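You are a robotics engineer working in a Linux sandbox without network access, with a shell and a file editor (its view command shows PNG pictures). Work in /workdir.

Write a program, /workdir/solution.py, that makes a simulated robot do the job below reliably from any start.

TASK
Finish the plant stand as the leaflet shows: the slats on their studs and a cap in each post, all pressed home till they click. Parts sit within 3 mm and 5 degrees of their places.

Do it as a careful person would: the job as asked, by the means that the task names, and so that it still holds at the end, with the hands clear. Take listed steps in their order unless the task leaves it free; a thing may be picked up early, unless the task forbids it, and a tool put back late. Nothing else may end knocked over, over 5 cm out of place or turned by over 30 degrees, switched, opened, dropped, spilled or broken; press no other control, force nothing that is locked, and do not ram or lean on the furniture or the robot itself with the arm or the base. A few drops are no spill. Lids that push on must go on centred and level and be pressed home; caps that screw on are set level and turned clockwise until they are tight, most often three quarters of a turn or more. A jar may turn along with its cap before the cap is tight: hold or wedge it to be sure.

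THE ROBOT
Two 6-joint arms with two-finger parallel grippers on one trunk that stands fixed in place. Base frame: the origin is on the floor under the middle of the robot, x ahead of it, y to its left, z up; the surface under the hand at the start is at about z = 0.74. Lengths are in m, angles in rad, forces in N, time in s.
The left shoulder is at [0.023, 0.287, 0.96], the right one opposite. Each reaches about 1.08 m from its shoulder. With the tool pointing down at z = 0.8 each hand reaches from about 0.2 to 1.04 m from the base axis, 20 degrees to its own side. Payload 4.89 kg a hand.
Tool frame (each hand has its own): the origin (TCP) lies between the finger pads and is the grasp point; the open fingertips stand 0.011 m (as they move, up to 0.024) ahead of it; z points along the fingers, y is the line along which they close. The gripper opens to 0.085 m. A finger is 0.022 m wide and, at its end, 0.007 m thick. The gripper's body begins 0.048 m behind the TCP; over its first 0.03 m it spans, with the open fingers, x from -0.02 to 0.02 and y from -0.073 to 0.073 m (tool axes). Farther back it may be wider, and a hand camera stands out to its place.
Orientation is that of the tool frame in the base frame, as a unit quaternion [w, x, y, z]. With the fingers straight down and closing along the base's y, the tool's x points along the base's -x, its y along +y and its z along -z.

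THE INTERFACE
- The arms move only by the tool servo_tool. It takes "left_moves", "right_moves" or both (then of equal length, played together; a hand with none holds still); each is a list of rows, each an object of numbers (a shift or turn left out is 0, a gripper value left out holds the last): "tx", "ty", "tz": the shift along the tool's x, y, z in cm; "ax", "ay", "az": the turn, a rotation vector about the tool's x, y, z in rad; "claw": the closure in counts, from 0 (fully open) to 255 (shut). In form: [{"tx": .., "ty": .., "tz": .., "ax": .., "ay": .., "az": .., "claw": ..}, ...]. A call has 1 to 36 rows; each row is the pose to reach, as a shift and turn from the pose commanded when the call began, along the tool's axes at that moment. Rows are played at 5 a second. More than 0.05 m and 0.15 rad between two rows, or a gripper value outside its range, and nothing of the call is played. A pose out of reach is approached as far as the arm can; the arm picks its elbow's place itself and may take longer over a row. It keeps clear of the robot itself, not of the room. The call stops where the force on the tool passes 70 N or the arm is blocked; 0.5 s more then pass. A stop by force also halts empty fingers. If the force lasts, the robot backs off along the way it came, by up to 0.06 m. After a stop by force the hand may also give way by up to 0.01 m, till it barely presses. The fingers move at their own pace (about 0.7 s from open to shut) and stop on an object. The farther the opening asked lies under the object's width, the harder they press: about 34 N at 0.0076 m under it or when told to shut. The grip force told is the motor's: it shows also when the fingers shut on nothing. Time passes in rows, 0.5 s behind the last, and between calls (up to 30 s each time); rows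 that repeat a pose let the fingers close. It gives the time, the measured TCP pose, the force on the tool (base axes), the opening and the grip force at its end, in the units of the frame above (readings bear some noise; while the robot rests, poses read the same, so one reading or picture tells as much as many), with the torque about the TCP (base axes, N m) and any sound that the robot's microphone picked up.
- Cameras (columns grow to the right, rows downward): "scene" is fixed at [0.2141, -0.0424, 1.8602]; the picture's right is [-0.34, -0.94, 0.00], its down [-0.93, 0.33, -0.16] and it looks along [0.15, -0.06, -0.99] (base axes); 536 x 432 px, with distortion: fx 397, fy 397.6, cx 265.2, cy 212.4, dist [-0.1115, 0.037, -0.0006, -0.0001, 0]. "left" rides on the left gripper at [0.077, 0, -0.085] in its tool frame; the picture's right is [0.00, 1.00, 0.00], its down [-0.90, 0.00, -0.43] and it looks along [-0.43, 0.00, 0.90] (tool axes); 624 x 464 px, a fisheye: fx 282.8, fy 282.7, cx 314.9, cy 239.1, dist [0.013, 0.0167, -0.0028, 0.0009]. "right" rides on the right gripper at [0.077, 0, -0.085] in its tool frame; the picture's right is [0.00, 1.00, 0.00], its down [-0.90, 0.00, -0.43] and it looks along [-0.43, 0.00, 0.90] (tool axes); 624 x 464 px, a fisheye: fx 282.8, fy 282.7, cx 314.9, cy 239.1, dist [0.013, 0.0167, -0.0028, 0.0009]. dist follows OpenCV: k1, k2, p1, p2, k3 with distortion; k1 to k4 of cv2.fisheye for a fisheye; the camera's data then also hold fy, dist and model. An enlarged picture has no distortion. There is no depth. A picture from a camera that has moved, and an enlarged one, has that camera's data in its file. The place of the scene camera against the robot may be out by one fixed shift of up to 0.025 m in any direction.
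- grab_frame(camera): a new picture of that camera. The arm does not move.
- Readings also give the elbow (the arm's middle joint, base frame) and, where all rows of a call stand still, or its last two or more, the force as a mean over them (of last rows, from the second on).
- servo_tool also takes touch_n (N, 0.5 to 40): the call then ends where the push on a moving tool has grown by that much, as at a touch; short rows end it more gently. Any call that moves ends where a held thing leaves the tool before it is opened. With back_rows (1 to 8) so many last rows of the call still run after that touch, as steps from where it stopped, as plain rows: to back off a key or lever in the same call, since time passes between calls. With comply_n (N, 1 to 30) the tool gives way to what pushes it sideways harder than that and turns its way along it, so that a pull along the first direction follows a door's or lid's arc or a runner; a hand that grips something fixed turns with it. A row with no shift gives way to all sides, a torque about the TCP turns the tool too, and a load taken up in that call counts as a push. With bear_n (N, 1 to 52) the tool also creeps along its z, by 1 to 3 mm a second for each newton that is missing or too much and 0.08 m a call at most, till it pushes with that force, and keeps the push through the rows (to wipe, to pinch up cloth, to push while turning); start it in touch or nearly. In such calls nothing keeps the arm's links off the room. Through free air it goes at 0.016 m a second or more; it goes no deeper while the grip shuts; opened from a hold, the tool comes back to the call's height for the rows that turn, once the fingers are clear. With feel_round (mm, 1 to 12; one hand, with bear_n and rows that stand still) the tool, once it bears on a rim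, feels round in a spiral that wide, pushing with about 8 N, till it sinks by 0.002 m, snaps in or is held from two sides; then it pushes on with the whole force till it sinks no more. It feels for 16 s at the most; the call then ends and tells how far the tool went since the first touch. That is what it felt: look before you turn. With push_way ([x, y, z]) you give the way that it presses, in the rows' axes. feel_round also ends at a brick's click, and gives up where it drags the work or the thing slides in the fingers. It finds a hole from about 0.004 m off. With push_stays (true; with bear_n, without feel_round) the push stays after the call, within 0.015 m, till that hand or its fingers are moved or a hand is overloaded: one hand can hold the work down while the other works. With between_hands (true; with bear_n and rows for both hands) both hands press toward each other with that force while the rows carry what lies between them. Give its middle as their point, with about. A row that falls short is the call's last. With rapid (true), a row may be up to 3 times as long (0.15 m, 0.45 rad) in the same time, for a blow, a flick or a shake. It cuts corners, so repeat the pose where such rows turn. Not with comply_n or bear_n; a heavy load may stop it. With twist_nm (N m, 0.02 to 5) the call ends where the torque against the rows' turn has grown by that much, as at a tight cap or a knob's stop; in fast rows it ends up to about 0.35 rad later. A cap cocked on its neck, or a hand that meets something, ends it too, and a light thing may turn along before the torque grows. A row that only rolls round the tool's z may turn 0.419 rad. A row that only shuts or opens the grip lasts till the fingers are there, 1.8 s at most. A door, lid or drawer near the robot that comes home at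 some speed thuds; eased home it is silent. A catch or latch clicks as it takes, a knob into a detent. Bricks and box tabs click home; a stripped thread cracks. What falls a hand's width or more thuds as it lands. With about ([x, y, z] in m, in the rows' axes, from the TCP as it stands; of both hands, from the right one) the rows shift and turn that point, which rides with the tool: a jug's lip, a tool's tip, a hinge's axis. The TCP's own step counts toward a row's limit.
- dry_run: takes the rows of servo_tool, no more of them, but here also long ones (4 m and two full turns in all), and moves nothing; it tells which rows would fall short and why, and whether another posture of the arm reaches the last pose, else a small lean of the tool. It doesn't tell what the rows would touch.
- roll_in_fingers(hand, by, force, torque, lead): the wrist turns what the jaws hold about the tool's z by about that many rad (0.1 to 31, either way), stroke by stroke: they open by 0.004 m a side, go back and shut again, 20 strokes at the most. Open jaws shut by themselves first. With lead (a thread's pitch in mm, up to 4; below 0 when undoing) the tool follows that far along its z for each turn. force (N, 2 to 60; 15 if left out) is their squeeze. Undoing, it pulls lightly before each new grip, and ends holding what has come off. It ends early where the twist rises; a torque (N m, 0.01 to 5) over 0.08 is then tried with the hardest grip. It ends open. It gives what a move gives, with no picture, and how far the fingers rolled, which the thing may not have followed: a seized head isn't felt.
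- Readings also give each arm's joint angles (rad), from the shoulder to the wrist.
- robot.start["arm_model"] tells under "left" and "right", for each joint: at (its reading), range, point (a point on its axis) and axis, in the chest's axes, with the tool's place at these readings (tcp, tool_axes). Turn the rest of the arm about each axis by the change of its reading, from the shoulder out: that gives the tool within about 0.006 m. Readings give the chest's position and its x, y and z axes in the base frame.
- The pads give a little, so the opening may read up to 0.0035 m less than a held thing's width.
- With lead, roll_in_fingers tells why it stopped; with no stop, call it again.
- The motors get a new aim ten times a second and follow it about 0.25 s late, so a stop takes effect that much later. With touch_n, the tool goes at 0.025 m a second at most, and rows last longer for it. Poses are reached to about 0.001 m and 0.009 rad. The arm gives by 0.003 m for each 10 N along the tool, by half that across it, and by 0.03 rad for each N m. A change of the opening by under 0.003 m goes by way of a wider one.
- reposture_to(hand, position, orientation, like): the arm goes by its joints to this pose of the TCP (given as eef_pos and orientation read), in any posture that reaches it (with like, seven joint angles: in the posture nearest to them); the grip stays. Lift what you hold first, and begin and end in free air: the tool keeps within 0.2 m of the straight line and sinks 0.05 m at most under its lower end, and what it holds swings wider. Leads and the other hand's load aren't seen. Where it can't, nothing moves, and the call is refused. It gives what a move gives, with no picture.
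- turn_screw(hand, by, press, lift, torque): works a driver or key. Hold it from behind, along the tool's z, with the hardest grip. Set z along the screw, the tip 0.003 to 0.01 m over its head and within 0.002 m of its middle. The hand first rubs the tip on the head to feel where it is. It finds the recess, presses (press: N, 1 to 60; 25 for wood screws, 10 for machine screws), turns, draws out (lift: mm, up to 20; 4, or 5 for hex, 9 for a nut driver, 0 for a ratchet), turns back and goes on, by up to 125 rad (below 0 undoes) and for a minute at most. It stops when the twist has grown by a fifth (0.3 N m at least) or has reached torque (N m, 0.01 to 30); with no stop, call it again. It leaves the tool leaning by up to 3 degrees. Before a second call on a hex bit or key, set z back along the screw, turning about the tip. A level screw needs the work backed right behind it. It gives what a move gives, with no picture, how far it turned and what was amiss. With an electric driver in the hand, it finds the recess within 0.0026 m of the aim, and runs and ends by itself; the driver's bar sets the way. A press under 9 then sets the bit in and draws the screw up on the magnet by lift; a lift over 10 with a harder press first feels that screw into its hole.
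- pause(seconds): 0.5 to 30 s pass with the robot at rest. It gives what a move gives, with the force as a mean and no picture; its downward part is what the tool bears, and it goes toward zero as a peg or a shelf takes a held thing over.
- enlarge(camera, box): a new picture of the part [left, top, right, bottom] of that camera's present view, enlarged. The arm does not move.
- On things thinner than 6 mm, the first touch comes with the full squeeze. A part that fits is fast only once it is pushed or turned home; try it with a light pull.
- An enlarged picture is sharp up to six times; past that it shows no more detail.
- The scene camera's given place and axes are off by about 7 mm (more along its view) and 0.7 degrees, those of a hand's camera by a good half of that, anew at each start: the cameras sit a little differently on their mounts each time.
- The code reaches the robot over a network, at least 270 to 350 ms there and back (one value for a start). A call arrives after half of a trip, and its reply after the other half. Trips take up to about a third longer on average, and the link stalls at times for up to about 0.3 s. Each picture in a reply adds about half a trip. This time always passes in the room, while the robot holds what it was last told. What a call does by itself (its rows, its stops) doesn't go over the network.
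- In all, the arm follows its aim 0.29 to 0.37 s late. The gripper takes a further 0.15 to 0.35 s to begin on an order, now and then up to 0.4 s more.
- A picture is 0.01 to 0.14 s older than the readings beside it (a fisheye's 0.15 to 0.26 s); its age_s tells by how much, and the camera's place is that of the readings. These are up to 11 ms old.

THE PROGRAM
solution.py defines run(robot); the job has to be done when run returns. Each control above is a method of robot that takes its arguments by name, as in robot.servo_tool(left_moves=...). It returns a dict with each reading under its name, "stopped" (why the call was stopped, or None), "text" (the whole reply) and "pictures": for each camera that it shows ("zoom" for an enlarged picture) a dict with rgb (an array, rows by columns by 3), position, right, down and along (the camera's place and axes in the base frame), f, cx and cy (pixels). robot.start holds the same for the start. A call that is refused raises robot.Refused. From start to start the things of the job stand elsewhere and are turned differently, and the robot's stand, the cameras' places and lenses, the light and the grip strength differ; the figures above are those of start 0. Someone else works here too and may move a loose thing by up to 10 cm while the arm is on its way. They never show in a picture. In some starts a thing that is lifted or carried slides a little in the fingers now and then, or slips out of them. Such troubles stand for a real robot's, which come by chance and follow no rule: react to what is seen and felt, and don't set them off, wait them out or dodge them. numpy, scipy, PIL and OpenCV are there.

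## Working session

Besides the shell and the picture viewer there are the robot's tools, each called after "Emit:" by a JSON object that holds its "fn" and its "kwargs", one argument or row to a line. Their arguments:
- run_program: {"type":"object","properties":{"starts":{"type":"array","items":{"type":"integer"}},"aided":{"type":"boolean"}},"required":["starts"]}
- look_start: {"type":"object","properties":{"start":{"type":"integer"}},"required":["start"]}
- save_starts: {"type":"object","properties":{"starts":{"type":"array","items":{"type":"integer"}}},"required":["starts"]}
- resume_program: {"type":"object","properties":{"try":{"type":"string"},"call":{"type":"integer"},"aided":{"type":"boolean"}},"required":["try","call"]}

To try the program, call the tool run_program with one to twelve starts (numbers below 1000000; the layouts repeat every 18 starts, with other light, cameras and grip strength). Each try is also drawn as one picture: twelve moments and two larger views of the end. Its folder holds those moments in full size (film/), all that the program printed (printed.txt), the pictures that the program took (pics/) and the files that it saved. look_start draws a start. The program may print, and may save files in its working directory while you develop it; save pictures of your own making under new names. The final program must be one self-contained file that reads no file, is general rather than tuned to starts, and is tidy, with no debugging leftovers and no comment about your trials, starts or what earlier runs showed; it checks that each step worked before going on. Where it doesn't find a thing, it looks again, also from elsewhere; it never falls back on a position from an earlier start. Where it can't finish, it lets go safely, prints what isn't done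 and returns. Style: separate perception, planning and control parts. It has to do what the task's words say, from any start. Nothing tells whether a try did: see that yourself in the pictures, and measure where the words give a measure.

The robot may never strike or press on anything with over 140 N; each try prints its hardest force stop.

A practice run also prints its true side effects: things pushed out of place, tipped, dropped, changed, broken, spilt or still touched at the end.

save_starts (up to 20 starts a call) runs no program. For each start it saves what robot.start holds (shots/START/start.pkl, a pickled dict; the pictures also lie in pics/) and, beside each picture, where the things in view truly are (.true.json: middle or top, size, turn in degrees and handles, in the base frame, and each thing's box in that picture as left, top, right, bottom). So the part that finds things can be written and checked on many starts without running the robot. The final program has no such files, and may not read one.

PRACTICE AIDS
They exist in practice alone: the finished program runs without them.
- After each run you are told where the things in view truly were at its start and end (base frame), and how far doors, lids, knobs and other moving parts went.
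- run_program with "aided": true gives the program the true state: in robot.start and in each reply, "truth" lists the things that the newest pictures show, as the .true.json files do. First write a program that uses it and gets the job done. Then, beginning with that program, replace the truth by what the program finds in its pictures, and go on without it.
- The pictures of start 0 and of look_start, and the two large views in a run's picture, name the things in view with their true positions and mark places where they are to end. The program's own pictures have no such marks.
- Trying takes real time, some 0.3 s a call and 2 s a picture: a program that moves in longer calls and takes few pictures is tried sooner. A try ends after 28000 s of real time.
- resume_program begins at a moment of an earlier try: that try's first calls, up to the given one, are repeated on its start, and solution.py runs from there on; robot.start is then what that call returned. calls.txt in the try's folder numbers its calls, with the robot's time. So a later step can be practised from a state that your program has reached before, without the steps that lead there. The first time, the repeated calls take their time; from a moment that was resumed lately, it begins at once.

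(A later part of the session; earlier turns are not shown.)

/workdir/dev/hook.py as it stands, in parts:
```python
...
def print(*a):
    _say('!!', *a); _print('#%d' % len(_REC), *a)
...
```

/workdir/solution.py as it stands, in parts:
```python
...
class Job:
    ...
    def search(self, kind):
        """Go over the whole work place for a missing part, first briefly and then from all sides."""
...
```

View /tmp/a.png

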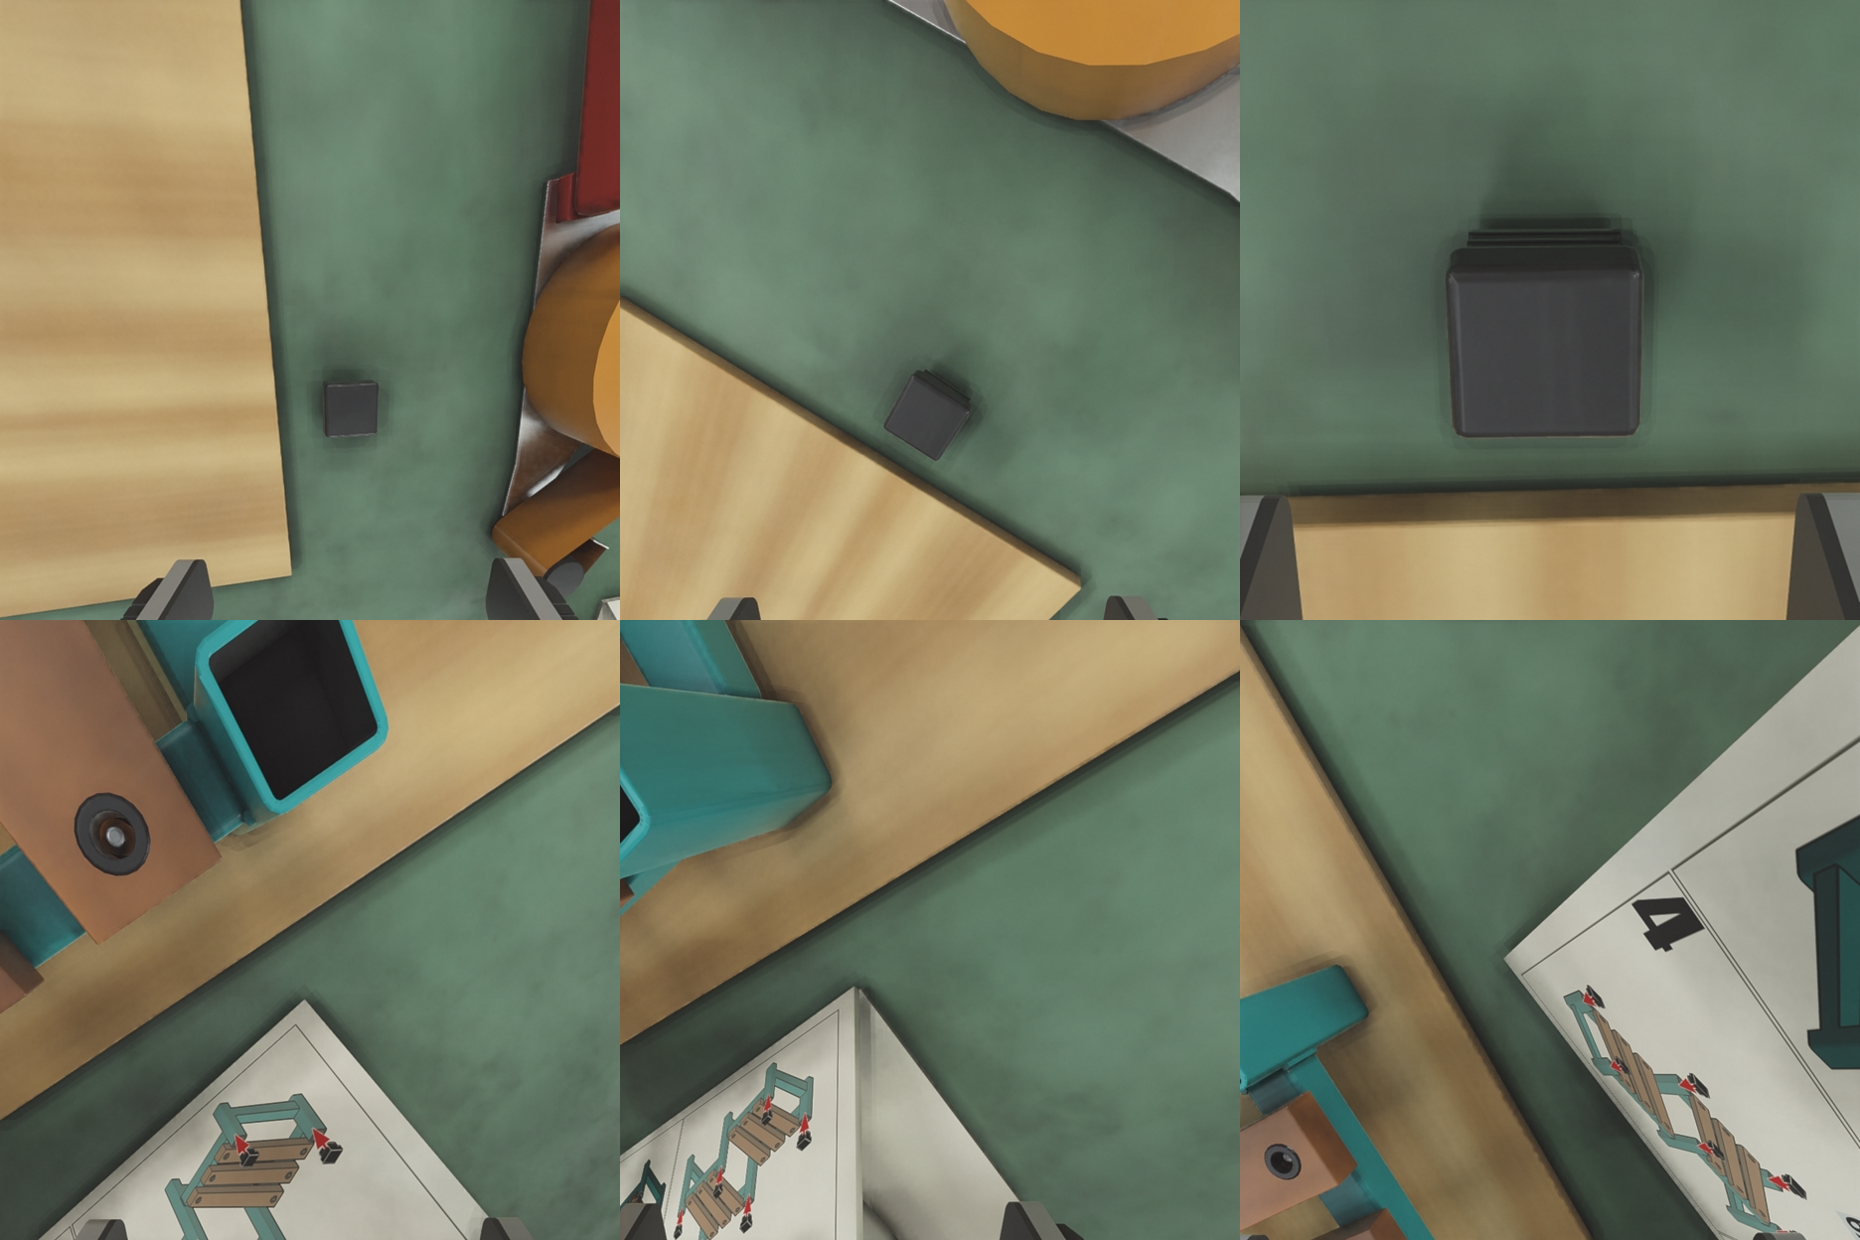

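```bash
cd /workdir; cat dev/hook.py | head -70; python3 - <<'E'
import pickle
r=pickle.load(open('/workdir/runs/026_start74/rec.pkl','rb'))
for x in r: print(type(x), len(x) if hasattr(x,'__len__') else x)
E
grep -n "measure_part    cap" runs/026_start74/log.txt | awk '$0 ~ /ag0\.[6-9]/' | cut -c1-140 | sed -n '1,60p'
```

```text
# ===== development hook (not part of the final program)
import pickle as _pickle, time as _time, traceback as _tb
np.set_printoptions(precision=1, suppress=True, linewidth=200)
_LIMIT = 9999
_LOG = []
_REC = []
_T0 = _time.time()
def _say(*a):
    _LOG.append(' '.join(str(x) for x in a))
def _pack(r):
    r = dict(r)
    if r.get('pictures'):
        r['pictures'] = {k: {**v, 'rgb': None} for k, v in r['pictures'].items()}
    return r
_TRUTH = {'things': []}
_call = Link.call
class _Enough(Exception): pass
def _c(self, name, **a):
    if len(_REC) >= _LIMIT: raise _Enough()
    try:
        r = _call(self, name, **a)
    except Setback as e:
        _REC.append((name, a, str(e))); raise
    _REC.append((name, a, _pack(r)))
    if r.get('truth'): _TRUTH['things'] = r['truth']
    ex = [l for l in r['text'].splitlines() if not l.startswith(('clock', 'left_', 'right_', 'chest', 'truth')) and 'as much as was asked' not in l and 'joints allow' not in l]
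    if name == 'servo_tool' and ex: _say('      #%d' % len(_REC), r['clock'], ex)
    return r
Link.call = _c
def _err(name, pose, off=0.0):
    c = transform(pose, (0, 0, off)); T = [t for t in _TRUTH['things'] if name in t['name']]
    if not T: return ''
    t = min(T, key=lambda t: np.linalg.norm(t['centre'] - c))
    return 'err%s yaw%.0f/%.0f tilt%.0f/%.0f' % ((c - t['centre']) * 1000, np.degrees(np.arctan2(pose[1, 0], pose[0, 0])), t['yaw'], np.degrees(angle_between(pose[:3, 2], Z)), t['tilt'])
def _perr(kind, pose): return _err(kind.name, pose, -0.0065 if kind is CAP else 0)
def _wrap(owner, name, after):
    f = owner[name] if isinstance(owner, dict) else getattr(owner, name)
    def g(*a, **k):
        t = _time.time(); r = f(*a, **k); m = after(r, *a, **k)
        if m is not None: _say('#%d %s' % (len(_REC), name), m, '(%.0fs)' % (_time.time() - t) if _time.time() - t > 3 and isinstance(owner, dict) else '')
        return r
    if isinstance(owner, dict): owner[name] = g
    else: setattr(owner, name, g)
_G = globals()
_wrap(_G, 'find_stand', lambda r, *a: '%.2f %s' % (r[1], r[0][:2, 3] * 1000))
_wrap(_G, 'calibrate', lambda r, s, st: 'n%d mount%s typ%.2f z%.1f %s' % (len(s), r[1] * 1000, r[2], r[0][2, 3] * 1000, _err('frame', r[0], .0735)))
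_wrap(_G, 'find_board', lambda r, v, st: difference(st, r)[[0, 1, 5]] * 1000)
def _fit(kind, r): return 'ag%.2f/%.2f n%d %s z%.1f tilt%.0f %s' % (r.agreement, r.ring_agreement, r.edges, r.pose[:2, 3] * 1000, r.pose[2, 3] * 1000, np.degrees(angle_between(r.pose[:3, 2], Z)), _perr(kind, r.pose) if r.edges else '')
_wrap(_G, 'measure_part', lambda r, sc, part, V: '   %s %s %s' % (part.kind.name, part.pose[:3, 3] * 1000, _fit(part.kind, r)))
_wrap(_G, 'admit', lambda r, sc, part: '%s %s ag%.2f %s %s' % (part.kind.name, part.pose[:3, 3] * 1000, part.agreement, part in sc.parts, _perr(part.kind, part.pose)))
_ff = find_fallen
_SNAPS = []
def find_fallen(scene, kind, views, centre):
    _SNAPS.append((len(_REC), kind.name, centre, scene.stand, scene.board, scene.bench_limits, [s.filled for s in scene.seats], [(p.kind.name, p.pose) for p in scene.parts], [v.pose for v in views], [v.cast for v in views]))
    n = len(scene.parts); t = _time.time(); r = _ff(scene, kind, views, centre)
    _say('#%d find_fallen %s %s +%d (%.0fs)' % (len(_REC), kind.name, centre * 1000, len(scene.parts) - n, _time.time() - t))
    return r
_wrap(_G, 'update_parts', lambda r, sc, *a: '%d slats %d caps' % (sum(p.kind is SLAT for p in sc.parts), sum(p.kind is CAP for p in sc.parts)))
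_wrap(_G, 'measure_held', lambda r, kind, exp, tool, view, w: 'ag%.2f/%.2f n%d d%s %s' % (r.agreement, r.ring_agreement, r.edges, np.r_[(r.pose - exp)[:3, 3] @ tool[:3, :3], rotation_vector(r.pose[:3, :3] @ exp[:3, :3].T) @ tool[:3, :3]] * 1000, _perr(kind, r.pose)))
_rs = relocate_stand
def relocate_stand(scene, views, trusted=0.012):
    b = scene.stand; n = _rs(scene, views, trusted)
    _say('#%d relocate %s moved%s %s' % (len(_REC), n, difference(b, scene.stand)[[0, 1, 5]] * 1000, _err('frame', scene.stand, .0735))); return n
_wrap(_G, 'has_dropped_in', lambda r, sc, seat, V: '%s %s' % (seat.name, r))
_wrap(_G, 'plan_transfer', lambda r, P, part, seat, stops=3: None if stops < 3 else '=== %s ' % seat.name + ('None' if r is None else '%s %s lean%.0f/%.0f open%.0f cost%.2f' % (r.side, 'seat' if r.seat else 'stage%s' % (r.goal[:2, 3] * 1000), np.degrees(lean(part.pose @ r.grasp.tool)), np.degrees(lean(r.goal @ r.grasp.tool)), r.opening * 1000, r.cost)))
_wrap(_G, 'plan_shove', lambda r, P, part: 'None' if r is None else '%s behind%s travel%s lean%.0f' % (r.side, r.from_behind, r.travel * 1000, np.degrees(lean(r.start))))
_wrap(_G, 'find_leaflet', lambda r, V, sc: transform(inverse(sc.stand), r.centres[0]) * 1000)
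_wrap(Hand, 'feel', lambda r, h, goal, force=TOUCH, **k: '  F%g left%.1f off%s f%s' % (force, r * 1000, (h.pose - goal)[:3, 3] * 1000, np.array(h.link.readings[h.side + '_contact_force'])))
<class 'dict'> 23
<class 'list'> 500
<class 'list'> 332
20:#59 measure_part    cap [ 620.2 -434.5  767. ] ag0.85/0.00 n389 [ 621.8 -435.6] z756.9 tilt0  
22:#59 measure_part    cap [575.5 431.5 767. ] ag0.85/0.00 n369 [574.3 432.7] z756.8 tilt0  
24:#59 measure_part    cap [ 570.2 -454.5  767. ] ag0.84/0.00 n274 [ 570.8 -459.5] z756.9 tilt0  
26:#59 measure_part    cap [371.5 425.8 767. ] ag0.86/0.00 n460 [370.5 434. ] z752.7 tilt77  
28:#59 measure_part    cap [ 312.7 -122.1  767. ] ag0.89/0.00 n121 [ 304.9 -122.6] z752.7 tilt77  
30:#59 measure_part    cap [347.3 323.9 767. ] ag0.83/0.00 n392 [352.  318.9] z767.4 tilt0  
56:#88 measure_part    cap [574.3 432.7 756.8] ag0.88/0.00 n193 [574.4 433.5] z756.9 tilt0  
58:#88 measure_part    cap [370.5 434.  752.7] ag0.96/0.00 n73 [369.8 434.4] z752.8 tilt77  
78:#114 measure_part    cap [574.4 433.5 756.9] ag0.92/0.00 n217 [574.2 433.8] z757.0 tilt0  
99:#138 measure_part    cap [ 621.8 -435.6  756.9] ag0.80/0.00 n105 [ 621.4 -435.3] z757.0 tilt0  
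117:#163 measure_part    cap [ 570.8 -459.5  756.9] ag0.87/0.00 n166 [ 570.6 -459.3] z756.9 tilt0  
118:#163 measure_part    cap [ 621.4 -435.3  757. ] ag0.80/0.00 n208 [ 621.4 -435.3] z757.0 tilt0  
135:#189 measure_part    cap [ 621.4 -435.3  757. ] ag0.78/0.00 n172 [ 621.7 -435.5] z757.0 tilt0  
136:#189 measure_part    cap [ 570.6 -459.3  756.9] ag0.67/0.00 n150 [ 569.9 -462.9] z752.8 tilt77  
145:#206 measure_part    cap [ 621.7 -435.5  757. ] ag0.85/0.00 n304 [ 621.7 -435.6] z756.9 tilt0  
146:#206 measure_part    cap [ 569.9 -462.9  752.8] ag0.80/0.00 n227 [ 570.4 -459.4] z756.9 tilt0  
147:#206 measure_part    cap [ 304.9 -122.6  752.7] ag0.78/0.00 n67 [ 303.7 -121.3] z750.9 tilt80  
153:#211 measure_part    cap [ 621.7 -435.6  756.9] ag0.73/0.00 n158 [ 621.8 -435.3] z756.9 tilt0  
154:#211 measure_part    cap [ 570.4 -459.4  756.9] ag0.84/0.00 n156 [ 570.7 -459.3] z757.0 tilt0  
158:#215 measure_part    cap [ 621.8 -435.3  756.9] ag0.77/0.00 n200 [ 621.7 -435.1] z757.1 tilt0  
159:#215 measure_part    cap [ 570.7 -459.3  757. ] ag0.71/0.00 n117 [ 576.9 -459.2] z752.8 tilt77  
174:#244 measure_part    cap [574.2 433.8 757. ] ag0.81/0.00 n191 [574.1 433. ] z757.1 tilt0  
175:#244 measure_part    cap [574.2 433.8 757. ] ag0.81/0.00 n191 [574.1 433. ] z757.1 tilt0  
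192:#269 measure_part    cap [369.8 434.4 752.8] ag0.85/0.00 n221 [370.4 434.2] z752.9 tilt77  
193:#269 measure_part    cap [369.8 434.4 752.8] ag0.85/0.00 n221 [370.4 434.2] z752.9 tilt77  
194:#269 measure_part    cap [354.1 321.8 767. ] ag0.96/0.00 n137 [352.  318.2] z767.0 tilt0  
202:#285 measure_part    cap [608.3 269.8 768.1] ag0.81/0.00 n188 [607.5 270.4] z767.1 tilt0  
203:#285 measure_part    cap [608.3 269.8 768.1] ag0.81/0.00 n188 [607.5 270.4] z767.1 tilt0  
219:#311 measure_part    cap [352.  318.2 767. ] ag0.91/0.00 n190 [352.1 319.1] z767.1 tilt0  
220:#311 measure_part    cap [352.  318.2 767. ] ag0.91/0.00 n190 [352.1 319.1] z767.1 tilt0  
235:#340 measure_part    cap [ 303.7 -121.3  750.9] ag0.85/0.00 n139 [ 303.9 -122.1] z752.7 tilt77  
236:#340 measure_part    cap [ 303.7 -121.3  750.9] ag0.85/0.00 n139 [ 303.9 -122.1] z752.7 tilt77  
244:#360 measure_part    cap [608.  268.4 767.7] ag0.83/0.00 n189 [607.8 268.9] z767.2 tilt0  
245:#360 measure_part    cap [608.  268.4 767.7] ag0.83/0.00 n189 [607.8 268.9] z767.2 tilt0  
247:#360 measure_part    cap [632.3 440.4 767. ] ag0.95/0.00 n73 [633.  446.8] z757.0 tilt0  
264:#389 measure_part    cap [ 621.7 -435.1  757.1] ag0.84/0.00 n195 [ 622. -435.] z757.0 tilt0  
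265:#389 measure_part    cap [ 621.7 -435.1  757.1] ag0.84/0.00 n195 [ 622. -435.] z757.0 tilt0  
266:#389 measure_part    cap [ 576.9 -459.2  752.8] ag0.85/0.00 n183 [ 571.2 -459. ] z757.0 tilt0  
281:#418 measure_part    cap [ 571.2 -459.   757. ] ag0.92/0.00 n193 [ 570.7 -459.2] z756.9 tilt0  
282:#418 measure_part    cap [ 571.2 -459.   757. ] ag0.92/0.00 n193 [ 570.7 -459.2] z756.9 tilt0  
290:#435 measure_part    cap [ 593.6 -342.7  767. ] ag0.98/0.00 n389 [ 593.4 -340.9] z766.7 tilt0  
293:#439 measure_part    cap [ 593.4 -340.9  766.7] ag0.89/0.00 n192 [ 593.8 -340.7] z766.8 tilt0  
294:#439 measure_part    cap [ 593.4 -340.9  766.7] ag0.89/0.00 n192 [ 593.8 -340.7] z766.8 tilt0  
296:#443 measure_part    cap [ 593.8 -340.7  766.8] ag0.88/0.00 n192 [ 593.7 -340.9] z766.8 tilt0  
297:#443 measure_part    cap [ 593.8 -340.7  766.8] ag0.88/0.00 n192 [ 593.7 -340.9] z766.8 tilt0  
312:#474 measure_part    cap [633.  446.8 757. ] ag0.97/0.00 n193 [633.  445.2] z757.0 tilt0  
313:#474 measure_part    cap [633.  446.8 757. ] ag0.97/0.00 n193 [633.  445.2] z757.0 tilt0  
315:#474 measure_part    cap [649.2 572.8 767. ] ag0.69/0.00 n75 [651.9 574.7] z744.0 tilt180  
```

```bash
cd /workdir; dev/build.sh final; awk 'length>120{print FILENAME": "FNR": "length}' solution.py; python3 -m pyflakes solution.py 2>&1 | head; cat src/p1.py
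```

```text
2220 solution.py
python3.13: No module named pyflakes
"""Finish the two-step plant stand: three slats on the low step, three on the high step, then six caps.

The file has five parts: shapes (geometry and the measures of the kit), perception (pictures to poses),
planning (reach, clearance, viewpoints, grasps), control (the two hands) and the job that ties them together.
Lengths are in metres and angles in radians; a pose is a 4 x 4 matrix in the base frame.
"""
import contextlib
import copy
import functools
import itertools
import math
from dataclasses import dataclass

import cv2
import numpy as np
from scipy import ndimage
from scipy.optimize import least_squares, linear_sum_assignment
from scipy.spatial.transform import Rotation

# =====================================================================================================
# Shapes
# =====================================================================================================

X, Y, Z = np.eye(3)
CORNER_SIGNS = np.array(list(itertools.product((-1.0, 1.0), repeat=3)))


def make_pose(rotation=None, position=(0.0, 0.0, 0.0)):
    pose = np.eye(4)
    if rotation is not None:
        pose[:3, :3] = rotation
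    pose[:3, 3] = position
    return pose


def shift(x=0.0, y=0.0, z=0.0):
    return make_pose(position=(x, y, z))


def turn(axis, angle=1.0):
    return make_pose(cv2.Rodrigues(np.asarray(axis, float) * angle)[0])


def turn_about(point, axis, angle):
    return shift(*point) @ turn(axis, angle) @ shift(*-point)


def inverse(pose):
    return make_pose(pose[:3, :3].T, -pose[:3, :3].T @ pose[:3, 3])


def transform(pose, points):
    return np.asarray(points, float) @ pose[:3, :3].T + pose[:3, 3]


def unit(vectors):
    return vectors / (np.linalg.norm(vectors, axis=-1, keepdims=True) + 1e-12)


def rotation_vector(rotation):
    return Rotation.from_matrix(rotation).as_rotvec()


def nudged(pose, step):
    """The pose shifted by step[:3] and turned by step[3:], both in its own axes."""
    return pose @ shift(*step[:3]) @ turn(step[3:])


def difference(pose, other):
    """The step that `nudged` needs to take `pose` to `other`."""
    relative = inverse(pose) @ other
    return np.concatenate([relative[:3, 3], rotation_vector(relative[:3, :3])])


def distance(pose, other):
    return float(np.linalg.norm(pose[:3, 3] - other[:3, 3]))


def angle_between(a, b):
    return math.acos(max(-1.0, min(1.0, float(a @ b))))


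def turn_between(pose, other):
    return float(np.linalg.norm(difference(pose, other)[3:]))


def straight(start, goal, longest, widest):
    """Evenly spaced poses after `start` up to `goal`, at most so far and so many radians apart."""
    step = difference(start, goal)
    count = max(1, math.ceil(np.linalg.norm(step[:3]) / longest), math.ceil(np.linalg.norm(step[3:]) / widest))
    return [nudged(start, step * (index + 1) / count) for index in range(count)]


class Boxes:
    """A set of oriented boxes, each with a margin of room that it asks for."""

    def __init__(self, centres=(), halves=(), axes=None, margins=0.0):
        self.centres = np.array(centres, float).reshape(-1, 3)
        self.halves = np.array(halves, float).reshape(-1, 3)
        count = len(self.centres)
        self.axes = np.broadcast_to(np.eye(3) if axes is None else axes, (count, 3, 3))
        self.margins = np.broadcast_to(margins, (count,))

    @classmethod
    def spanning(cls, limits, margins=0.0):
        """From rows of (x from, x to, y from, y to, z from, z to)."""
        limits = np.array(limits, float).reshape(-1, 3, 2)
        return cls(limits.mean(2), np.ptp(limits, axis=2) / 2, margins=margins)

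    @classmethod
    def joined(cls, sets):
        sets = [cls(), *sets]
        return cls(*(np.concatenate([getattr(one, field) for one in sets])
                     for field in ("centres", "halves", "axes", "margins")))

    def __len__(self):
        return len(self.centres)

    def __getitem__(self, index):
        return Boxes(self.centres[index], self.halves[index], self.axes[index], self.margins[index])

    def __add__(self, other):
        return Boxes.joined([self, other])

    def at(self, pose):
        return Boxes(transform(pose, self.centres), self.halves, pose[:3, :3] @ self.axes, self.margins)

    def grown(self, amount):
        return Boxes(self.centres, self.halves + amount, self.axes, self.margins)

    def asking(self, margins):
        return Boxes(self.centres, self.halves, self.axes, margins)

    def corners(self):
        return self.centres[:, None] + (CORNER_SIGNS * self.halves[:, None]) @ self.axes.transpose(0, 2, 1)

    def crossed_by(self, origin, points, beyond=1.0):
        """For each point: does the ray from the origin meet a box within `beyond` times the way to the point?"""
        start = np.einsum("bi,bij->bj", origin - self.centres, self.axes)[:, None]
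        way = (points - origin) @ self.axes
        way = np.where(np.abs(way) < 1e-12, 1e-12, way)
        first, second = (-self.halves[:, None] - start) / way, (self.halves[:, None] - start) / way
        enter, leave = np.minimum(first, second).max(2), np.maximum(first, second).min(2)
        return ((enter < leave) & (leave > 0) & (enter < beyond)).any(0)

    def gap_to(self, other, enough=0.03):
        """The least room between the two sets beyond their margins (separating axes), up to `enough`."""
        offset = other.centres[None] - self.centres[:, None]
        margin = self.margins[:, None] + other.margins[None]
        local = np.abs(np.einsum("abi,bij->abj", offset, other.axes)) - other.halves
        rough = np.linalg.norm(np.maximum(local, 0), axis=2) - np.linalg.norm(self.halves, axis=1)[:, None]
        i, j = np.nonzero(rough - margin < enough)
        if not len(i):
            return enough
        mine, theirs = self.axes[i].transpose(0, 2, 1), other.axes[j].transpose(0, 2, 1)
        skew = np.cross(mine[:, :, None], theirs[:, None]).reshape(-1, 9, 3)
        normals = np.concatenate([mine, theirs, unit(skew + 1e-7)], axis=1)
        extent = (np.abs(normals @ self.axes[i]) @ self.halves[i][:, :, None]
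                  + np.abs(normals @ other.axes[j]) @ other.halves[j][:, :, None])
        gaps = (np.abs(normals @ offset[i, j][:, :, None]) - extent)[:, :, 0].max(1) - margin[i, j]
        return min(enough, float(gaps.min()))


# ----- The kit. The stand's origin is the middle of its foot; x runs along the slats, +y toward the low step.

BENCH_HEIGHT = 0.74
BOARD_THICKNESS = 0.01
HALF_SPAN = 0.095
POST_HALF, OPENING_HALF, BAR_HALF = 0.0125, 0.0105, 0.01
LOW_RAIL_TOP, HIGH_RAIL_TOP, CROSSBAR_TOP = 0.065, 0.125, 0.04
STUD_HEIGHT = 0.012
STUD_PLACES = (0.0375, 0.1325, 0.085)
RING_RADIUS = 0.0065
POST_TOPS = np.array([(side * HALF_SPAN, y, top) for y, top in ((0.17, 0.087), (0.0, 0.147), (-0.17, 0.147))
                      for side in (1, -1)])


def _bars(xs, ys, top, along):
    half = [BAR_HALF] * 3
    half[along] = HALF_SPAN - POST_HALF if along == 0 else 0.085 - POST_HALF
    centres = [(x, y, top - BAR_HALF) for x in xs for y in ys]
    return Boxes(centres, [half] * len(centres))


POSTS = Boxes(POST_TOPS * (1, 1, 0.5), [(POST_HALF, POST_HALF, top / 2) for top in POST_TOPS[:, 2]])
LOW_RAILS = _bars((-HALF_SPAN, HALF_SPAN), (0.085,), LOW_RAIL_TOP, along=1)
HIGH_RAILS = _bars((-HALF_SPAN, HALF_SPAN), (-0.085,), HIGH_RAIL_TOP, along=1)
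CROSSBARS = _bars((0.0,), (-0.17, 0.0, 0.17), CROSSBAR_TOP, along=0)
STAND = Boxes.joined([POSTS, LOW_RAILS, HIGH_RAILS, CROSSBARS])
OVER_STAND = Boxes.spanning([(-0.11, 0.11, -0.185, 0.185, CROSSBAR_TOP, 0.3)])
STUDS = Boxes.spanning([(x - 0.003, x + 0.003, way * y - 0.003, way * y + 0.003, top, top + STUD_HEIGHT)
                        for way, top in ((1, LOW_RAIL_TOP), (-1, HIGH_RAIL_TOP))
                        for y in STUD_PLACES for x in (-HALF_SPAN, HALF_SPAN)])


@dataclass(frozen=True, eq=False)
class Kind:
    """A kind of part. Its origin is where it is gripped; z points up when it is mounted."""
    name: str
    colour: str
    tint: str
    shape: Boxes
    rounding: tuple      # radius of each box's edges
    symmetry: int        # alike after 1/symmetry of a turn about z
    engagement: float    # how far it travels from first entering to home
    let_go_at: float     # how far short of home the fingers leave it, to stay clear of its neighbours

    @property
    def top(self):
        return self.shape.halves[0, 2]

    def alike(self, pose):
        return [pose @ turn(Z, 2 * math.pi * k / self.symmetry) for k in range(self.symmetry)]


SLAT = Kind("slat", "wood", "ruddy", Boxes([(0, 0, 0)], [(0.108, 0.015, 0.0075)]), (0.0005,), 2, STUD_HEIGHT, 0.007)
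CAP_LAYERS = ((0.0125, -0.0045, 0.0045), (0.0103, -0.0145, -0.003), (0.0088, -0.0175, -0.0125))
CAP_SHAPE = Boxes.spanning([(-half, half, -half, half, low, high) for half, low, high in CAP_LAYERS])
CAP = Kind("cap", "black", "dull", CAP_SHAPE, (0.0022, 0.0003, 0.0003), 4, 0.013, 0.0)
CAP_LYING = math.radians(77)


@dataclass(eq=False)
class Part:
    kind: Kind
    pose: np.ndarray
    agreement: float = 0.0     # how well the latest pictures bore the pose out
    failures: int = 0

    def boxes(self):
        return self.kind.shape.at(self.pose)


@dataclass(eq=False)
class Seat:
    """Where a part belongs, in the stand's axes."""
    name: str
    kind: Kind
    place: np.ndarray
    post: int = -1
    filled: bool = False
    pressed: bool = False
    clicked: bool = False
    attempts: int = 0


def leaflet_seats():
    """The twelve seats in the leaflet's order."""
    seats = [Seat(f"{level} slat {number + 1}", SLAT, shift(0, way * y, top + SLAT.top))
             for level, way, top in (("low", 1, LOW_RAIL_TOP), ("high", -1, HIGH_RAIL_TOP))
             for number, y in enumerate(STUD_PLACES)]
    return seats + [Seat(f"cap {post + 1}", CAP, shift(*top) @ shift(z=CAP.top), post)
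                    for post, top in enumerate(POST_TOPS)]


def resting(kind, rotation, x, y, support):
    """The pose of a part that rests with this rotation on a level support."""
    return shift(x, y, support - kind.shape.at(rotation).corners()[..., 2].min()) @ rotation


# ----- The work place, in the axes of the parts board's top.

BOARD = Boxes.spanning([(-0.165, 0.165, -0.41, 0.41, -BOARD_THICKNESS, 0)])
BENCH = Boxes.spanning([(-1, 1, -1.5, 1.5, -0.5, -BOARD_THICKNESS)])
WALL = Boxes.spanning([(0.42, 1, -1.5, 1.5, -0.1, 1.5)])
CLUTTER = ((-0.25, 0.055), (0.2, 0.28))     # from which x on other things on the bench may be how tall

# ----- The leaflet on its rest, from the middle of the foot's front edge; and the robot's trunk, in the base frame.

LEAFLET_FOOT = Boxes.spanning([(0, 0.19, -0.21, 0.21, 0, 0.006)])
LEAFLET_SHEET = Boxes.spanning([(0, 0.08, -0.21, 0.21, 0, 0.3)]).at(shift(x=0.02) @ turn(Y, math.radians(29)))
LEAFLET = (LEAFLET_FOOT + LEAFLET_SHEET).asking(0.007)
TRUNK = Boxes.spanning([(-0.2, 0.16, -0.58, 0.58, 0.5, 0.8), (-0.11, -0.045, -0.03, 0.03, 0.8, 2)], margins=0.004)


@dataclass
class Surroundings:
    """What can hide a thing from a camera, and what has the thing's colour and so spoils it even from behind."""
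    screens: Boxes = Boxes()
    alike: Boxes = Boxes()

    def blocking(self, eye):
        """All of it as screens: what is alike is shrunk toward the eye, where it covers the same rays."""
        alike = self.alike
        return self.screens + Boxes(eye + 0.1 * (alike.centres - eye), 0.1 * alike.halves, alike.axes)


class Scene:
    """What is known of the stand, its seats and the loose parts."""

    def __init__(self, stand):
        self.stand = self.board = stand
        self.leaflet = LEAFLET.grown((0, 0.15, 0.02)).at(stand @ shift(0.155, 0, -BOARD_THICKNESS))
        self.bench_limits = np.array([[-1.0, 1.0], [-1.5, 1.5]])
        self.clear_stretch = np.array([-1, 1]) * (BOARD.halves[0, 1] + 0.1)
        self.seats, self.parts = leaflet_seats(), []

    def inside_bench(self, points):
        """How far inside the bench's edges the points are."""
        local = transform(inverse(self.board), points)[..., :2]
        return np.minimum(local - self.bench_limits[:, 0], self.bench_limits[:, 1] - local).min(-1)

    def off_bench(self):
        """Thin slabs, level with the bench, through which one looks past it at the floor."""
        (near, far), (right, left) = self.bench_limits
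        spans = ((-2, near, -2, 2), (far, 2, -2, 2), (-2, 2, -2, right), (-2, 2, left, 2))
        return Boxes.spanning([(*span, -BOARD_THICKNESS - 0.001, -BOARD_THICKNESS) for span in spans]).at(self.board)

    def surroundings(self, kind, without=None):
        alike = [part.boxes() for part in self.loose_parts(kind) if part is not without]
        alike += [self.seated(seat) for seat in self.seats if seat.kind is kind and seat.filled]
        if kind is CAP:
            alike.append(self.off_bench())
        return Surroundings(self.assembly() + self.loose(without), Boxes.joined(alike).grown(0.0015))

    def supports(self):
        return self.board[2, 3], self.board[2, 3] - BOARD_THICKNESS

    def loose_parts(self, kind):
        return [part for part in self.parts if part.kind is kind]

    def empty_seats(self, kind):
        return [seat for seat in self.seats if seat.kind is kind and not seat.filled]

    def missing(self, kind):
        """How many parts of this kind are not known for certain."""
        return len(self.empty_seats(kind)) - sum(part.agreement > 0 for part in self.loose_parts(kind))

    def lies_on_stand(self, part):
        """Whether a loose part reaches up to the rails within the stand's outline, and so is in the others' way."""
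        return part.boxes().gap_to(OVER_STAND.at(self.stand)) < 0

    def open_posts(self):
        return [seat.post for seat in self.empty_seats(CAP)]

    def seated(self, seat):
        return seat.kind.shape.at(self.stand @ seat.place)

    def mounted(self):
        return Boxes.joined([self.seated(seat) for seat in self.seats if seat.filled])

    def assembly(self):
        return (STAND.at(self.stand) + self.mounted()).asking(0.0005)

    def loose(self, without=None):
        return Boxes.joined([part.boxes() for part in self.parts if part is not without]).asking(0.002)

    def add(self, part):
        """Take in a loose part. The bench is taken to be clear of other things as far out as parts have lain."""
        self.parts.append(part)
        if part.agreement > 0:
            along = transform(inverse(self.board), part.boxes().corners())[..., 1].ravel()
            places = [*self.clear_stretch, *along - 0.006, *along + 0.006]
            self.clear_stretch = np.array([min(places), max(places)])

    def obstacles(self, without=None):
        """All that a hand must miss."""
        ends = zip((self.bench_limits[1, 0], self.clear_stretch[1]), (self.clear_stretch[0], self.bench_limits[1, 1]))
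        clutter = Boxes.spanning([(x, 1, *end, -0.1, top) for end in ends for x, top in CLUTTER if end[0] < end[1]])
        room = (BOARD.grown((0.003, 0.003, 0)) + BENCH).asking(0.001) + WALL + clutter
        return Boxes.joined([room.at(self.board), self.leaflet, TRUNK, self.assembly(), STUDS.at(self.stand),
                             self.loose(without)])


# ----- The hand, in the tool's axes.

FULL_OPENING = 0.085
PAD_HALF_WIDTH = 0.011
CAMERA_MOUNT = make_pose(np.array([Y, unit(np.array([-0.903, 0, -0.43])), unit(np.array([-0.43, 0, 0.903]))]).T,
                         (0.077, 0, -0.085))
HAND_BODY = Boxes.spanning([(-0.02, 0.02, -0.045, 0.045, -0.1, -0.048),
                            (-0.014, 0.014, -0.072, 0.072, -0.096, -0.064),
                            (-0.04, 0.04, -0.04, 0.04, -0.2, -0.095),
                            (-0.056, -0.028, -0.02, 0.02, -0.122, -0.08)], margins=0.005)
CAMERA_BODY = Boxes.spanning([(0.066, 0.104, -0.018, 0.018, -0.115, -0.077),
                              (0.035, 0.07, -0.008, 0.008, -0.128, -0.098)], margins=0.006)


def fingertip(opening):
    """How far the fingertips stand ahead of the TCP."""
    return math.sqrt(0.0572 ** 2 - (opening / 2 - 0.005) ** 2) - 0.0327


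@functools.lru_cache(maxsize=64)
def fingers(opening):
    """Pad, back, joint and outer link of both fingers."""
    inner, tip = opening / 2, fingertip(opening)
    finger = Boxes.spanning([(-PAD_HALF_WIDTH, PAD_HALF_WIDTH, inner, inner + 0.007, tip - 0.038, tip),
                             (-0.008, 0.008, inner + 0.007, inner + 0.0145, tip - 0.04, tip - 0.0065),
                             (-0.0195, 0.0195, inner - 0.002, inner + 0.03, -0.05, tip - 0.037)], margins=(0, 0, 0.002))
    knuckle, joint = np.array([0, 0.064, -0.07]), np.array([0, inner + 0.029, tip - 0.046])
    along = unit(joint - knuckle)
    finger += Boxes([(knuckle + joint) / 2], [(0.014, 0.008, np.linalg.norm(joint - knuckle) / 2 + 0.007)],
                    np.array([X, np.cross(along, X), along]).T, margins=0.002)
    return finger + finger.at(turn(Z, math.pi))


def hand_shape(*openings):
    return Boxes.joined([HAND_BODY, CAMERA_BODY, *map(fingers, openings)])


def blind_spots(opening, leeway=0.0015):
    """What of the hand stands in its own camera's picture."""
    return fingers(opening).grown(leeway) + Boxes.spanning([(-0.02, 0.02, -0.085, 0.085, -0.1, -0.052)])
```

```bash
cd /workdir; python3 - <<'E'
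import ast,re,collections
src=open('solution.py').read(); t=ast.parse(src)
words=collections.Counter(re.findall(r'[A-Za-z_][A-Za-z_0-9]*',src))
for n in ast.walk(t):
    if isinstance(n,(ast.FunctionDef,ast.ClassDef)) and words[n.name]<2: print('unused def',n.name)
    if isinstance(n,ast.FunctionDef):
        body=ast.get_source_segment(src,n)
        w=collections.Counter(re.findall(r'[A-Za-z_][A-Za-z_0-9]*',body))
        for a in n.args.args:
            if a.arg not in('self','cls') and w[a.arg]<2: print('unused arg',n.name,a.arg)
        for m in ast.walk(n):
            if isinstance(m,ast.Name) and isinstance(m.ctx,ast.Store) and m.id!='_' and w[m.id]<2: print('unused local',n.name,m.id)
for n in t.body:
    if isinstance(n,ast.Assign):
        for m in ast.walk(n):
            if isinstance(m,ast.Name) and isinstance(m.ctx,ast.Store) and words[m.id]<2: print('unused const',m.id)
    if isinstance(n,(ast.Import,ast.ImportFrom)):
        for a in n.names:
            if words[(a.asname or a.name).split('.')[0]]<2: print('unused import',a.name)
print([l for l in src.splitlines() if re.search(r'truth|open\(|pickle|debug|trial|start \d|TODO|aided',l)])
E
```

```text
unused def run
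unused def __len__
unused def __getitem__
unused def __add__
[]
```

```bash
cd /workdir; cat src/p2.py src/p3.py | grep -nE '#|"""|^def |^class ' | cut -c1-150 | grep -E '#|"""' | sed 's/^\([0-9]*\): */\1:/' 
```

```text
2:# =====================================================================================================
3:# Perception
4:# =====================================================================================================
6:MAP_SCALE = 128     # colour maps are kept as 16-bit multiples of one over this
7:BLACK_LEVEL = 22    # what a camera reads without light; it washes out the colours in deep shade
17:"""Redness and blueness against green, as logarithms, so that they hardly depend on the light."""
23:"""The chroma of the gripper's own grey body, which fills the bottom middle of a hand camera's picture."""
30:"""By name: the smoothed picture, how much each pixel has each of the scene's colours (0 to 1), and two tints.
33:"""
53:"""One picture with its camera; `blind` are the boxes of the robot's hand that hide part of it."""
70:"""Pixels of points; those outside the lens's field land far outside the picture."""
86:"""The values of one of the picture's colour maps at these pixels."""
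95:"""A grid on a level plane, onto which pictures are laid and shapes are cast as a camera sees them."""
107:"""The cells that the boxes cover, seen from the origin."""
118:"""The view's colour maps on the sheet, followed by the mask of the cells that it sees."""
125:"""The mean of each colour map over the views that see a cell, followed by their number."""
140:"""A template of the boxes as seen from straight above."""
145:"""Unit steps that cross a contour squarely, as seen from the origin, from its inside to its outside."""
151:"""How far along each normal (within the span) the colour ends, and whether such an edge is there."""
175:# ----- The stand
179:"""The level pose near `around` that best explains the teal in the views, and how well (0 to 1)."""
199:"""The stand anywhere within the robot's reach, to about a centimetre."""
207:"""Points on a post's opening (stand's axes), each on a plane through the camera (normals in its axes)."""
215:"""The edges of the open posts that the view shows within `stray` of where they are expected."""
248:"""In millimetres, how far the sighted points lie off their planes."""
253:"""The stand slid and turned on its support to fit the sightings, and the typical misfit (mm)."""
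265:"""Solve together for the stand's pose and the camera's error on its mount; also gives the typical misfit (mm)."""
282:"""Correct the stand's pose by the open posts in the views, if they show it. One post is `trusted` only so far."""
295:"""The pose on the sheet at which one shape covers the most of the evidence and another the least."""
307:"""The pose of the parts board that the stand is on."""
314:"""The leaflet's boxes, by where the front of its foot hides the bench behind the board."""
322:"""From where to where the bench reaches along the board's x and y. It is taken to go on where no end is seen."""
335:# ----- The loose parts
339:"""Points and outward normals of the part's silhouette, seen from the origin."""
366:"""Points and outward normals of the two black rings on a slat's top, seen from the origin."""
376:"""For each contour of the part that the view should show: (is it a ring, points, normals, offsets, found)."""
391:agreement: float = 0.0     # share of the expected edges that are where the pose puts them
394:stray: float = 1.0         # how far off those edges are on average, as a share of what is tolerated
406:"""Refine a part's pose on its edges in the views.
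409:"""
442:"""Scores 1 where a colour fills the shape and stays off a rim that many cells wide."""
448:"""Slats in a mosaic, best first, as (score, level pose)."""
468:"""Black lumps of a cap's size in a mosaic, best first, as (score, pose without a turn)."""
484:"""The rotations in which a cap rests on a level support (upright, upside down, on its side), or all of them."""
493:"""Poses of a cap within `stray` of a point, best first, by its silhouette in the views."""
518:"""The best fit of a cap near a point, with its lowest point at one of the supports' heights."""
530:"""The best fit of a slat that lies about like `near`, on whichever face."""
547:"""The four views that show a point best."""
556:"""The pose nearest to this one in which a slat lies on a face on one of the supports."""
564:"""The fit of a loose part that is about where it is thought to be: lying level, unless it clearly does not."""
581:"""Add a newly seen part to the scene, unless something else takes up its place or nothing holds it up."""
590:"""In a region of the bench: measure the known parts anew, forget those that are gone and add new ones."""
615:"""Whether the views show a part in a seat that is thought to be empty."""
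623:"""For a block of space over the bench: how well the views agree on the kind's colour in each cell.
626:"""
638:"""The pose, but for its roll, of the line of a slat's length that runs through the best cells."""
653:"""Look near a point for a part that may lean on something or lie on the stand; gives what is new to the scene."""
679:"""The fit of a part in the fingers: about where it is expected, unless it has clearly slid or turned."""
699:# =====================================================================================================
700:# Planning
701:# =====================================================================================================
725:"""The pose from which the tool goes straight ahead to this one."""
730:"""The tool pose at which the lowest spot of the shut fingertips is at the point."""
737:"""Tool orientations to choose from: every yaw, upright or leaning to any side."""
743:# ----- The arm
747:"""Boxes around links, each given as (start, end, radius)."""
757:roll: float       # the last joint's angle
758:strain: float     # 0 at ease, 1 at the limit for plans; what lies beyond is kept for corrections
759:joints: tuple     # shoulder, elbow, first wrist joint, wrist centre
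760:axes: tuple       # toward the upper arm's side, along the middle wrist joint, along the tool
763:"""Base, shoulder, upper arm, elbow, forearm and the three links of the wrist."""
773:"""An arm's kinematics in its elbow-up posture, with the lengths taken from the robot's own model."""
785:"""The wrist centre, the normal of the arm's plane and the axis of the middle wrist joint."""
802:"""How the arm stands with the tool at this pose; None where it cannot."""
818:"""A cost for reaching over toward the other arm."""
826:# ----- Grasps
831:tool: np.ndarray     # the tool's pose in the part's axes
834:shallow: bool        # so little of the pads bears that they are to go as deep as they can
840:"""Every way to hold the part between two opposite faces, cheaper the more of the pads bears on them."""
865:"""One hand's way to take a part to a goal, which is its seat or else a free place on the board."""
870:way_out: np.ndarray     # the shift that takes the part clear of where it lay
878:"""One hand's way to slide a hemmed-in part into the open, with the tool going from `start` by `travel`."""
882:from_behind: bool     # or else the fingertips bear on its top and draw it along
887:"""Where the shut fingertips can set about sliding a part along `way`, as (point, whether it is behind the part)."""
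898:"""The tool poses just before the part enters its seat, and from where the camera sees both apart."""
905:"""The (slat pose, tool pose) that lay an upended slat flat about its low end, as it pivots between the pads."""
918:"""Plans for one arm among given obstacles."""
925:"""The least room around the arm and the `gear` on its tool; -1 where the arm cannot go."""
937:# ----- Routes
940:"""Poses along a straight line on which the last joint turns evenly, so that it stays within its range."""
953:"""How far, at worst, the tool comes nearer to the bench's edge than suits a load at its height."""
958:"""Poses from start to goal that keep `room` free, or near the ends as much as these have; None if none."""
981:# ----- Places to look and to press from
984:"""A few (cost, tool pose) that show the target from about `reach` away and unlike the earlier views."""
1011:"""The tool pose at which the shut fingertips rest on a point from above; None if there is none."""
1016:# ----- Shoves
1019:"""The easiest way to slide the part so far along a level direction; None if there is none."""
1033:# ----- Transfers
1036:"""The widest useful opening with which the hand gets to this grasp; None if it cannot."""
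1048:"""The tool pose from which a held part is lowered onto its goal; None if the hand cannot get it there."""
1059:"""The gripped part's first shift (up, aslant, back or endwise) with a route on to `above`, if there is one."""
1074:"""The cost of the easiest grasp that the hand gets to."""
1080:"""The cheapest way to take the part to one of the goals, which differ only in yaw; None if there is none."""
1113:"""As (tilt in which it is set down, tilt in which it settles, stops that it may still need before its seat)."""
1125:"""Lists of poses, one list a place, in which to set the part down on the board with room around it."""
1146:"""The loose parts that fit the seat: any that lies on the stand, then the one that leaves the shortest ways."""
1156:"""Straight to the seat if one grasp serves both ends; else to the first of at most so many stops on the board."""
1177:"""The shove after which the part is easiest to grip; None if none helps."""
```

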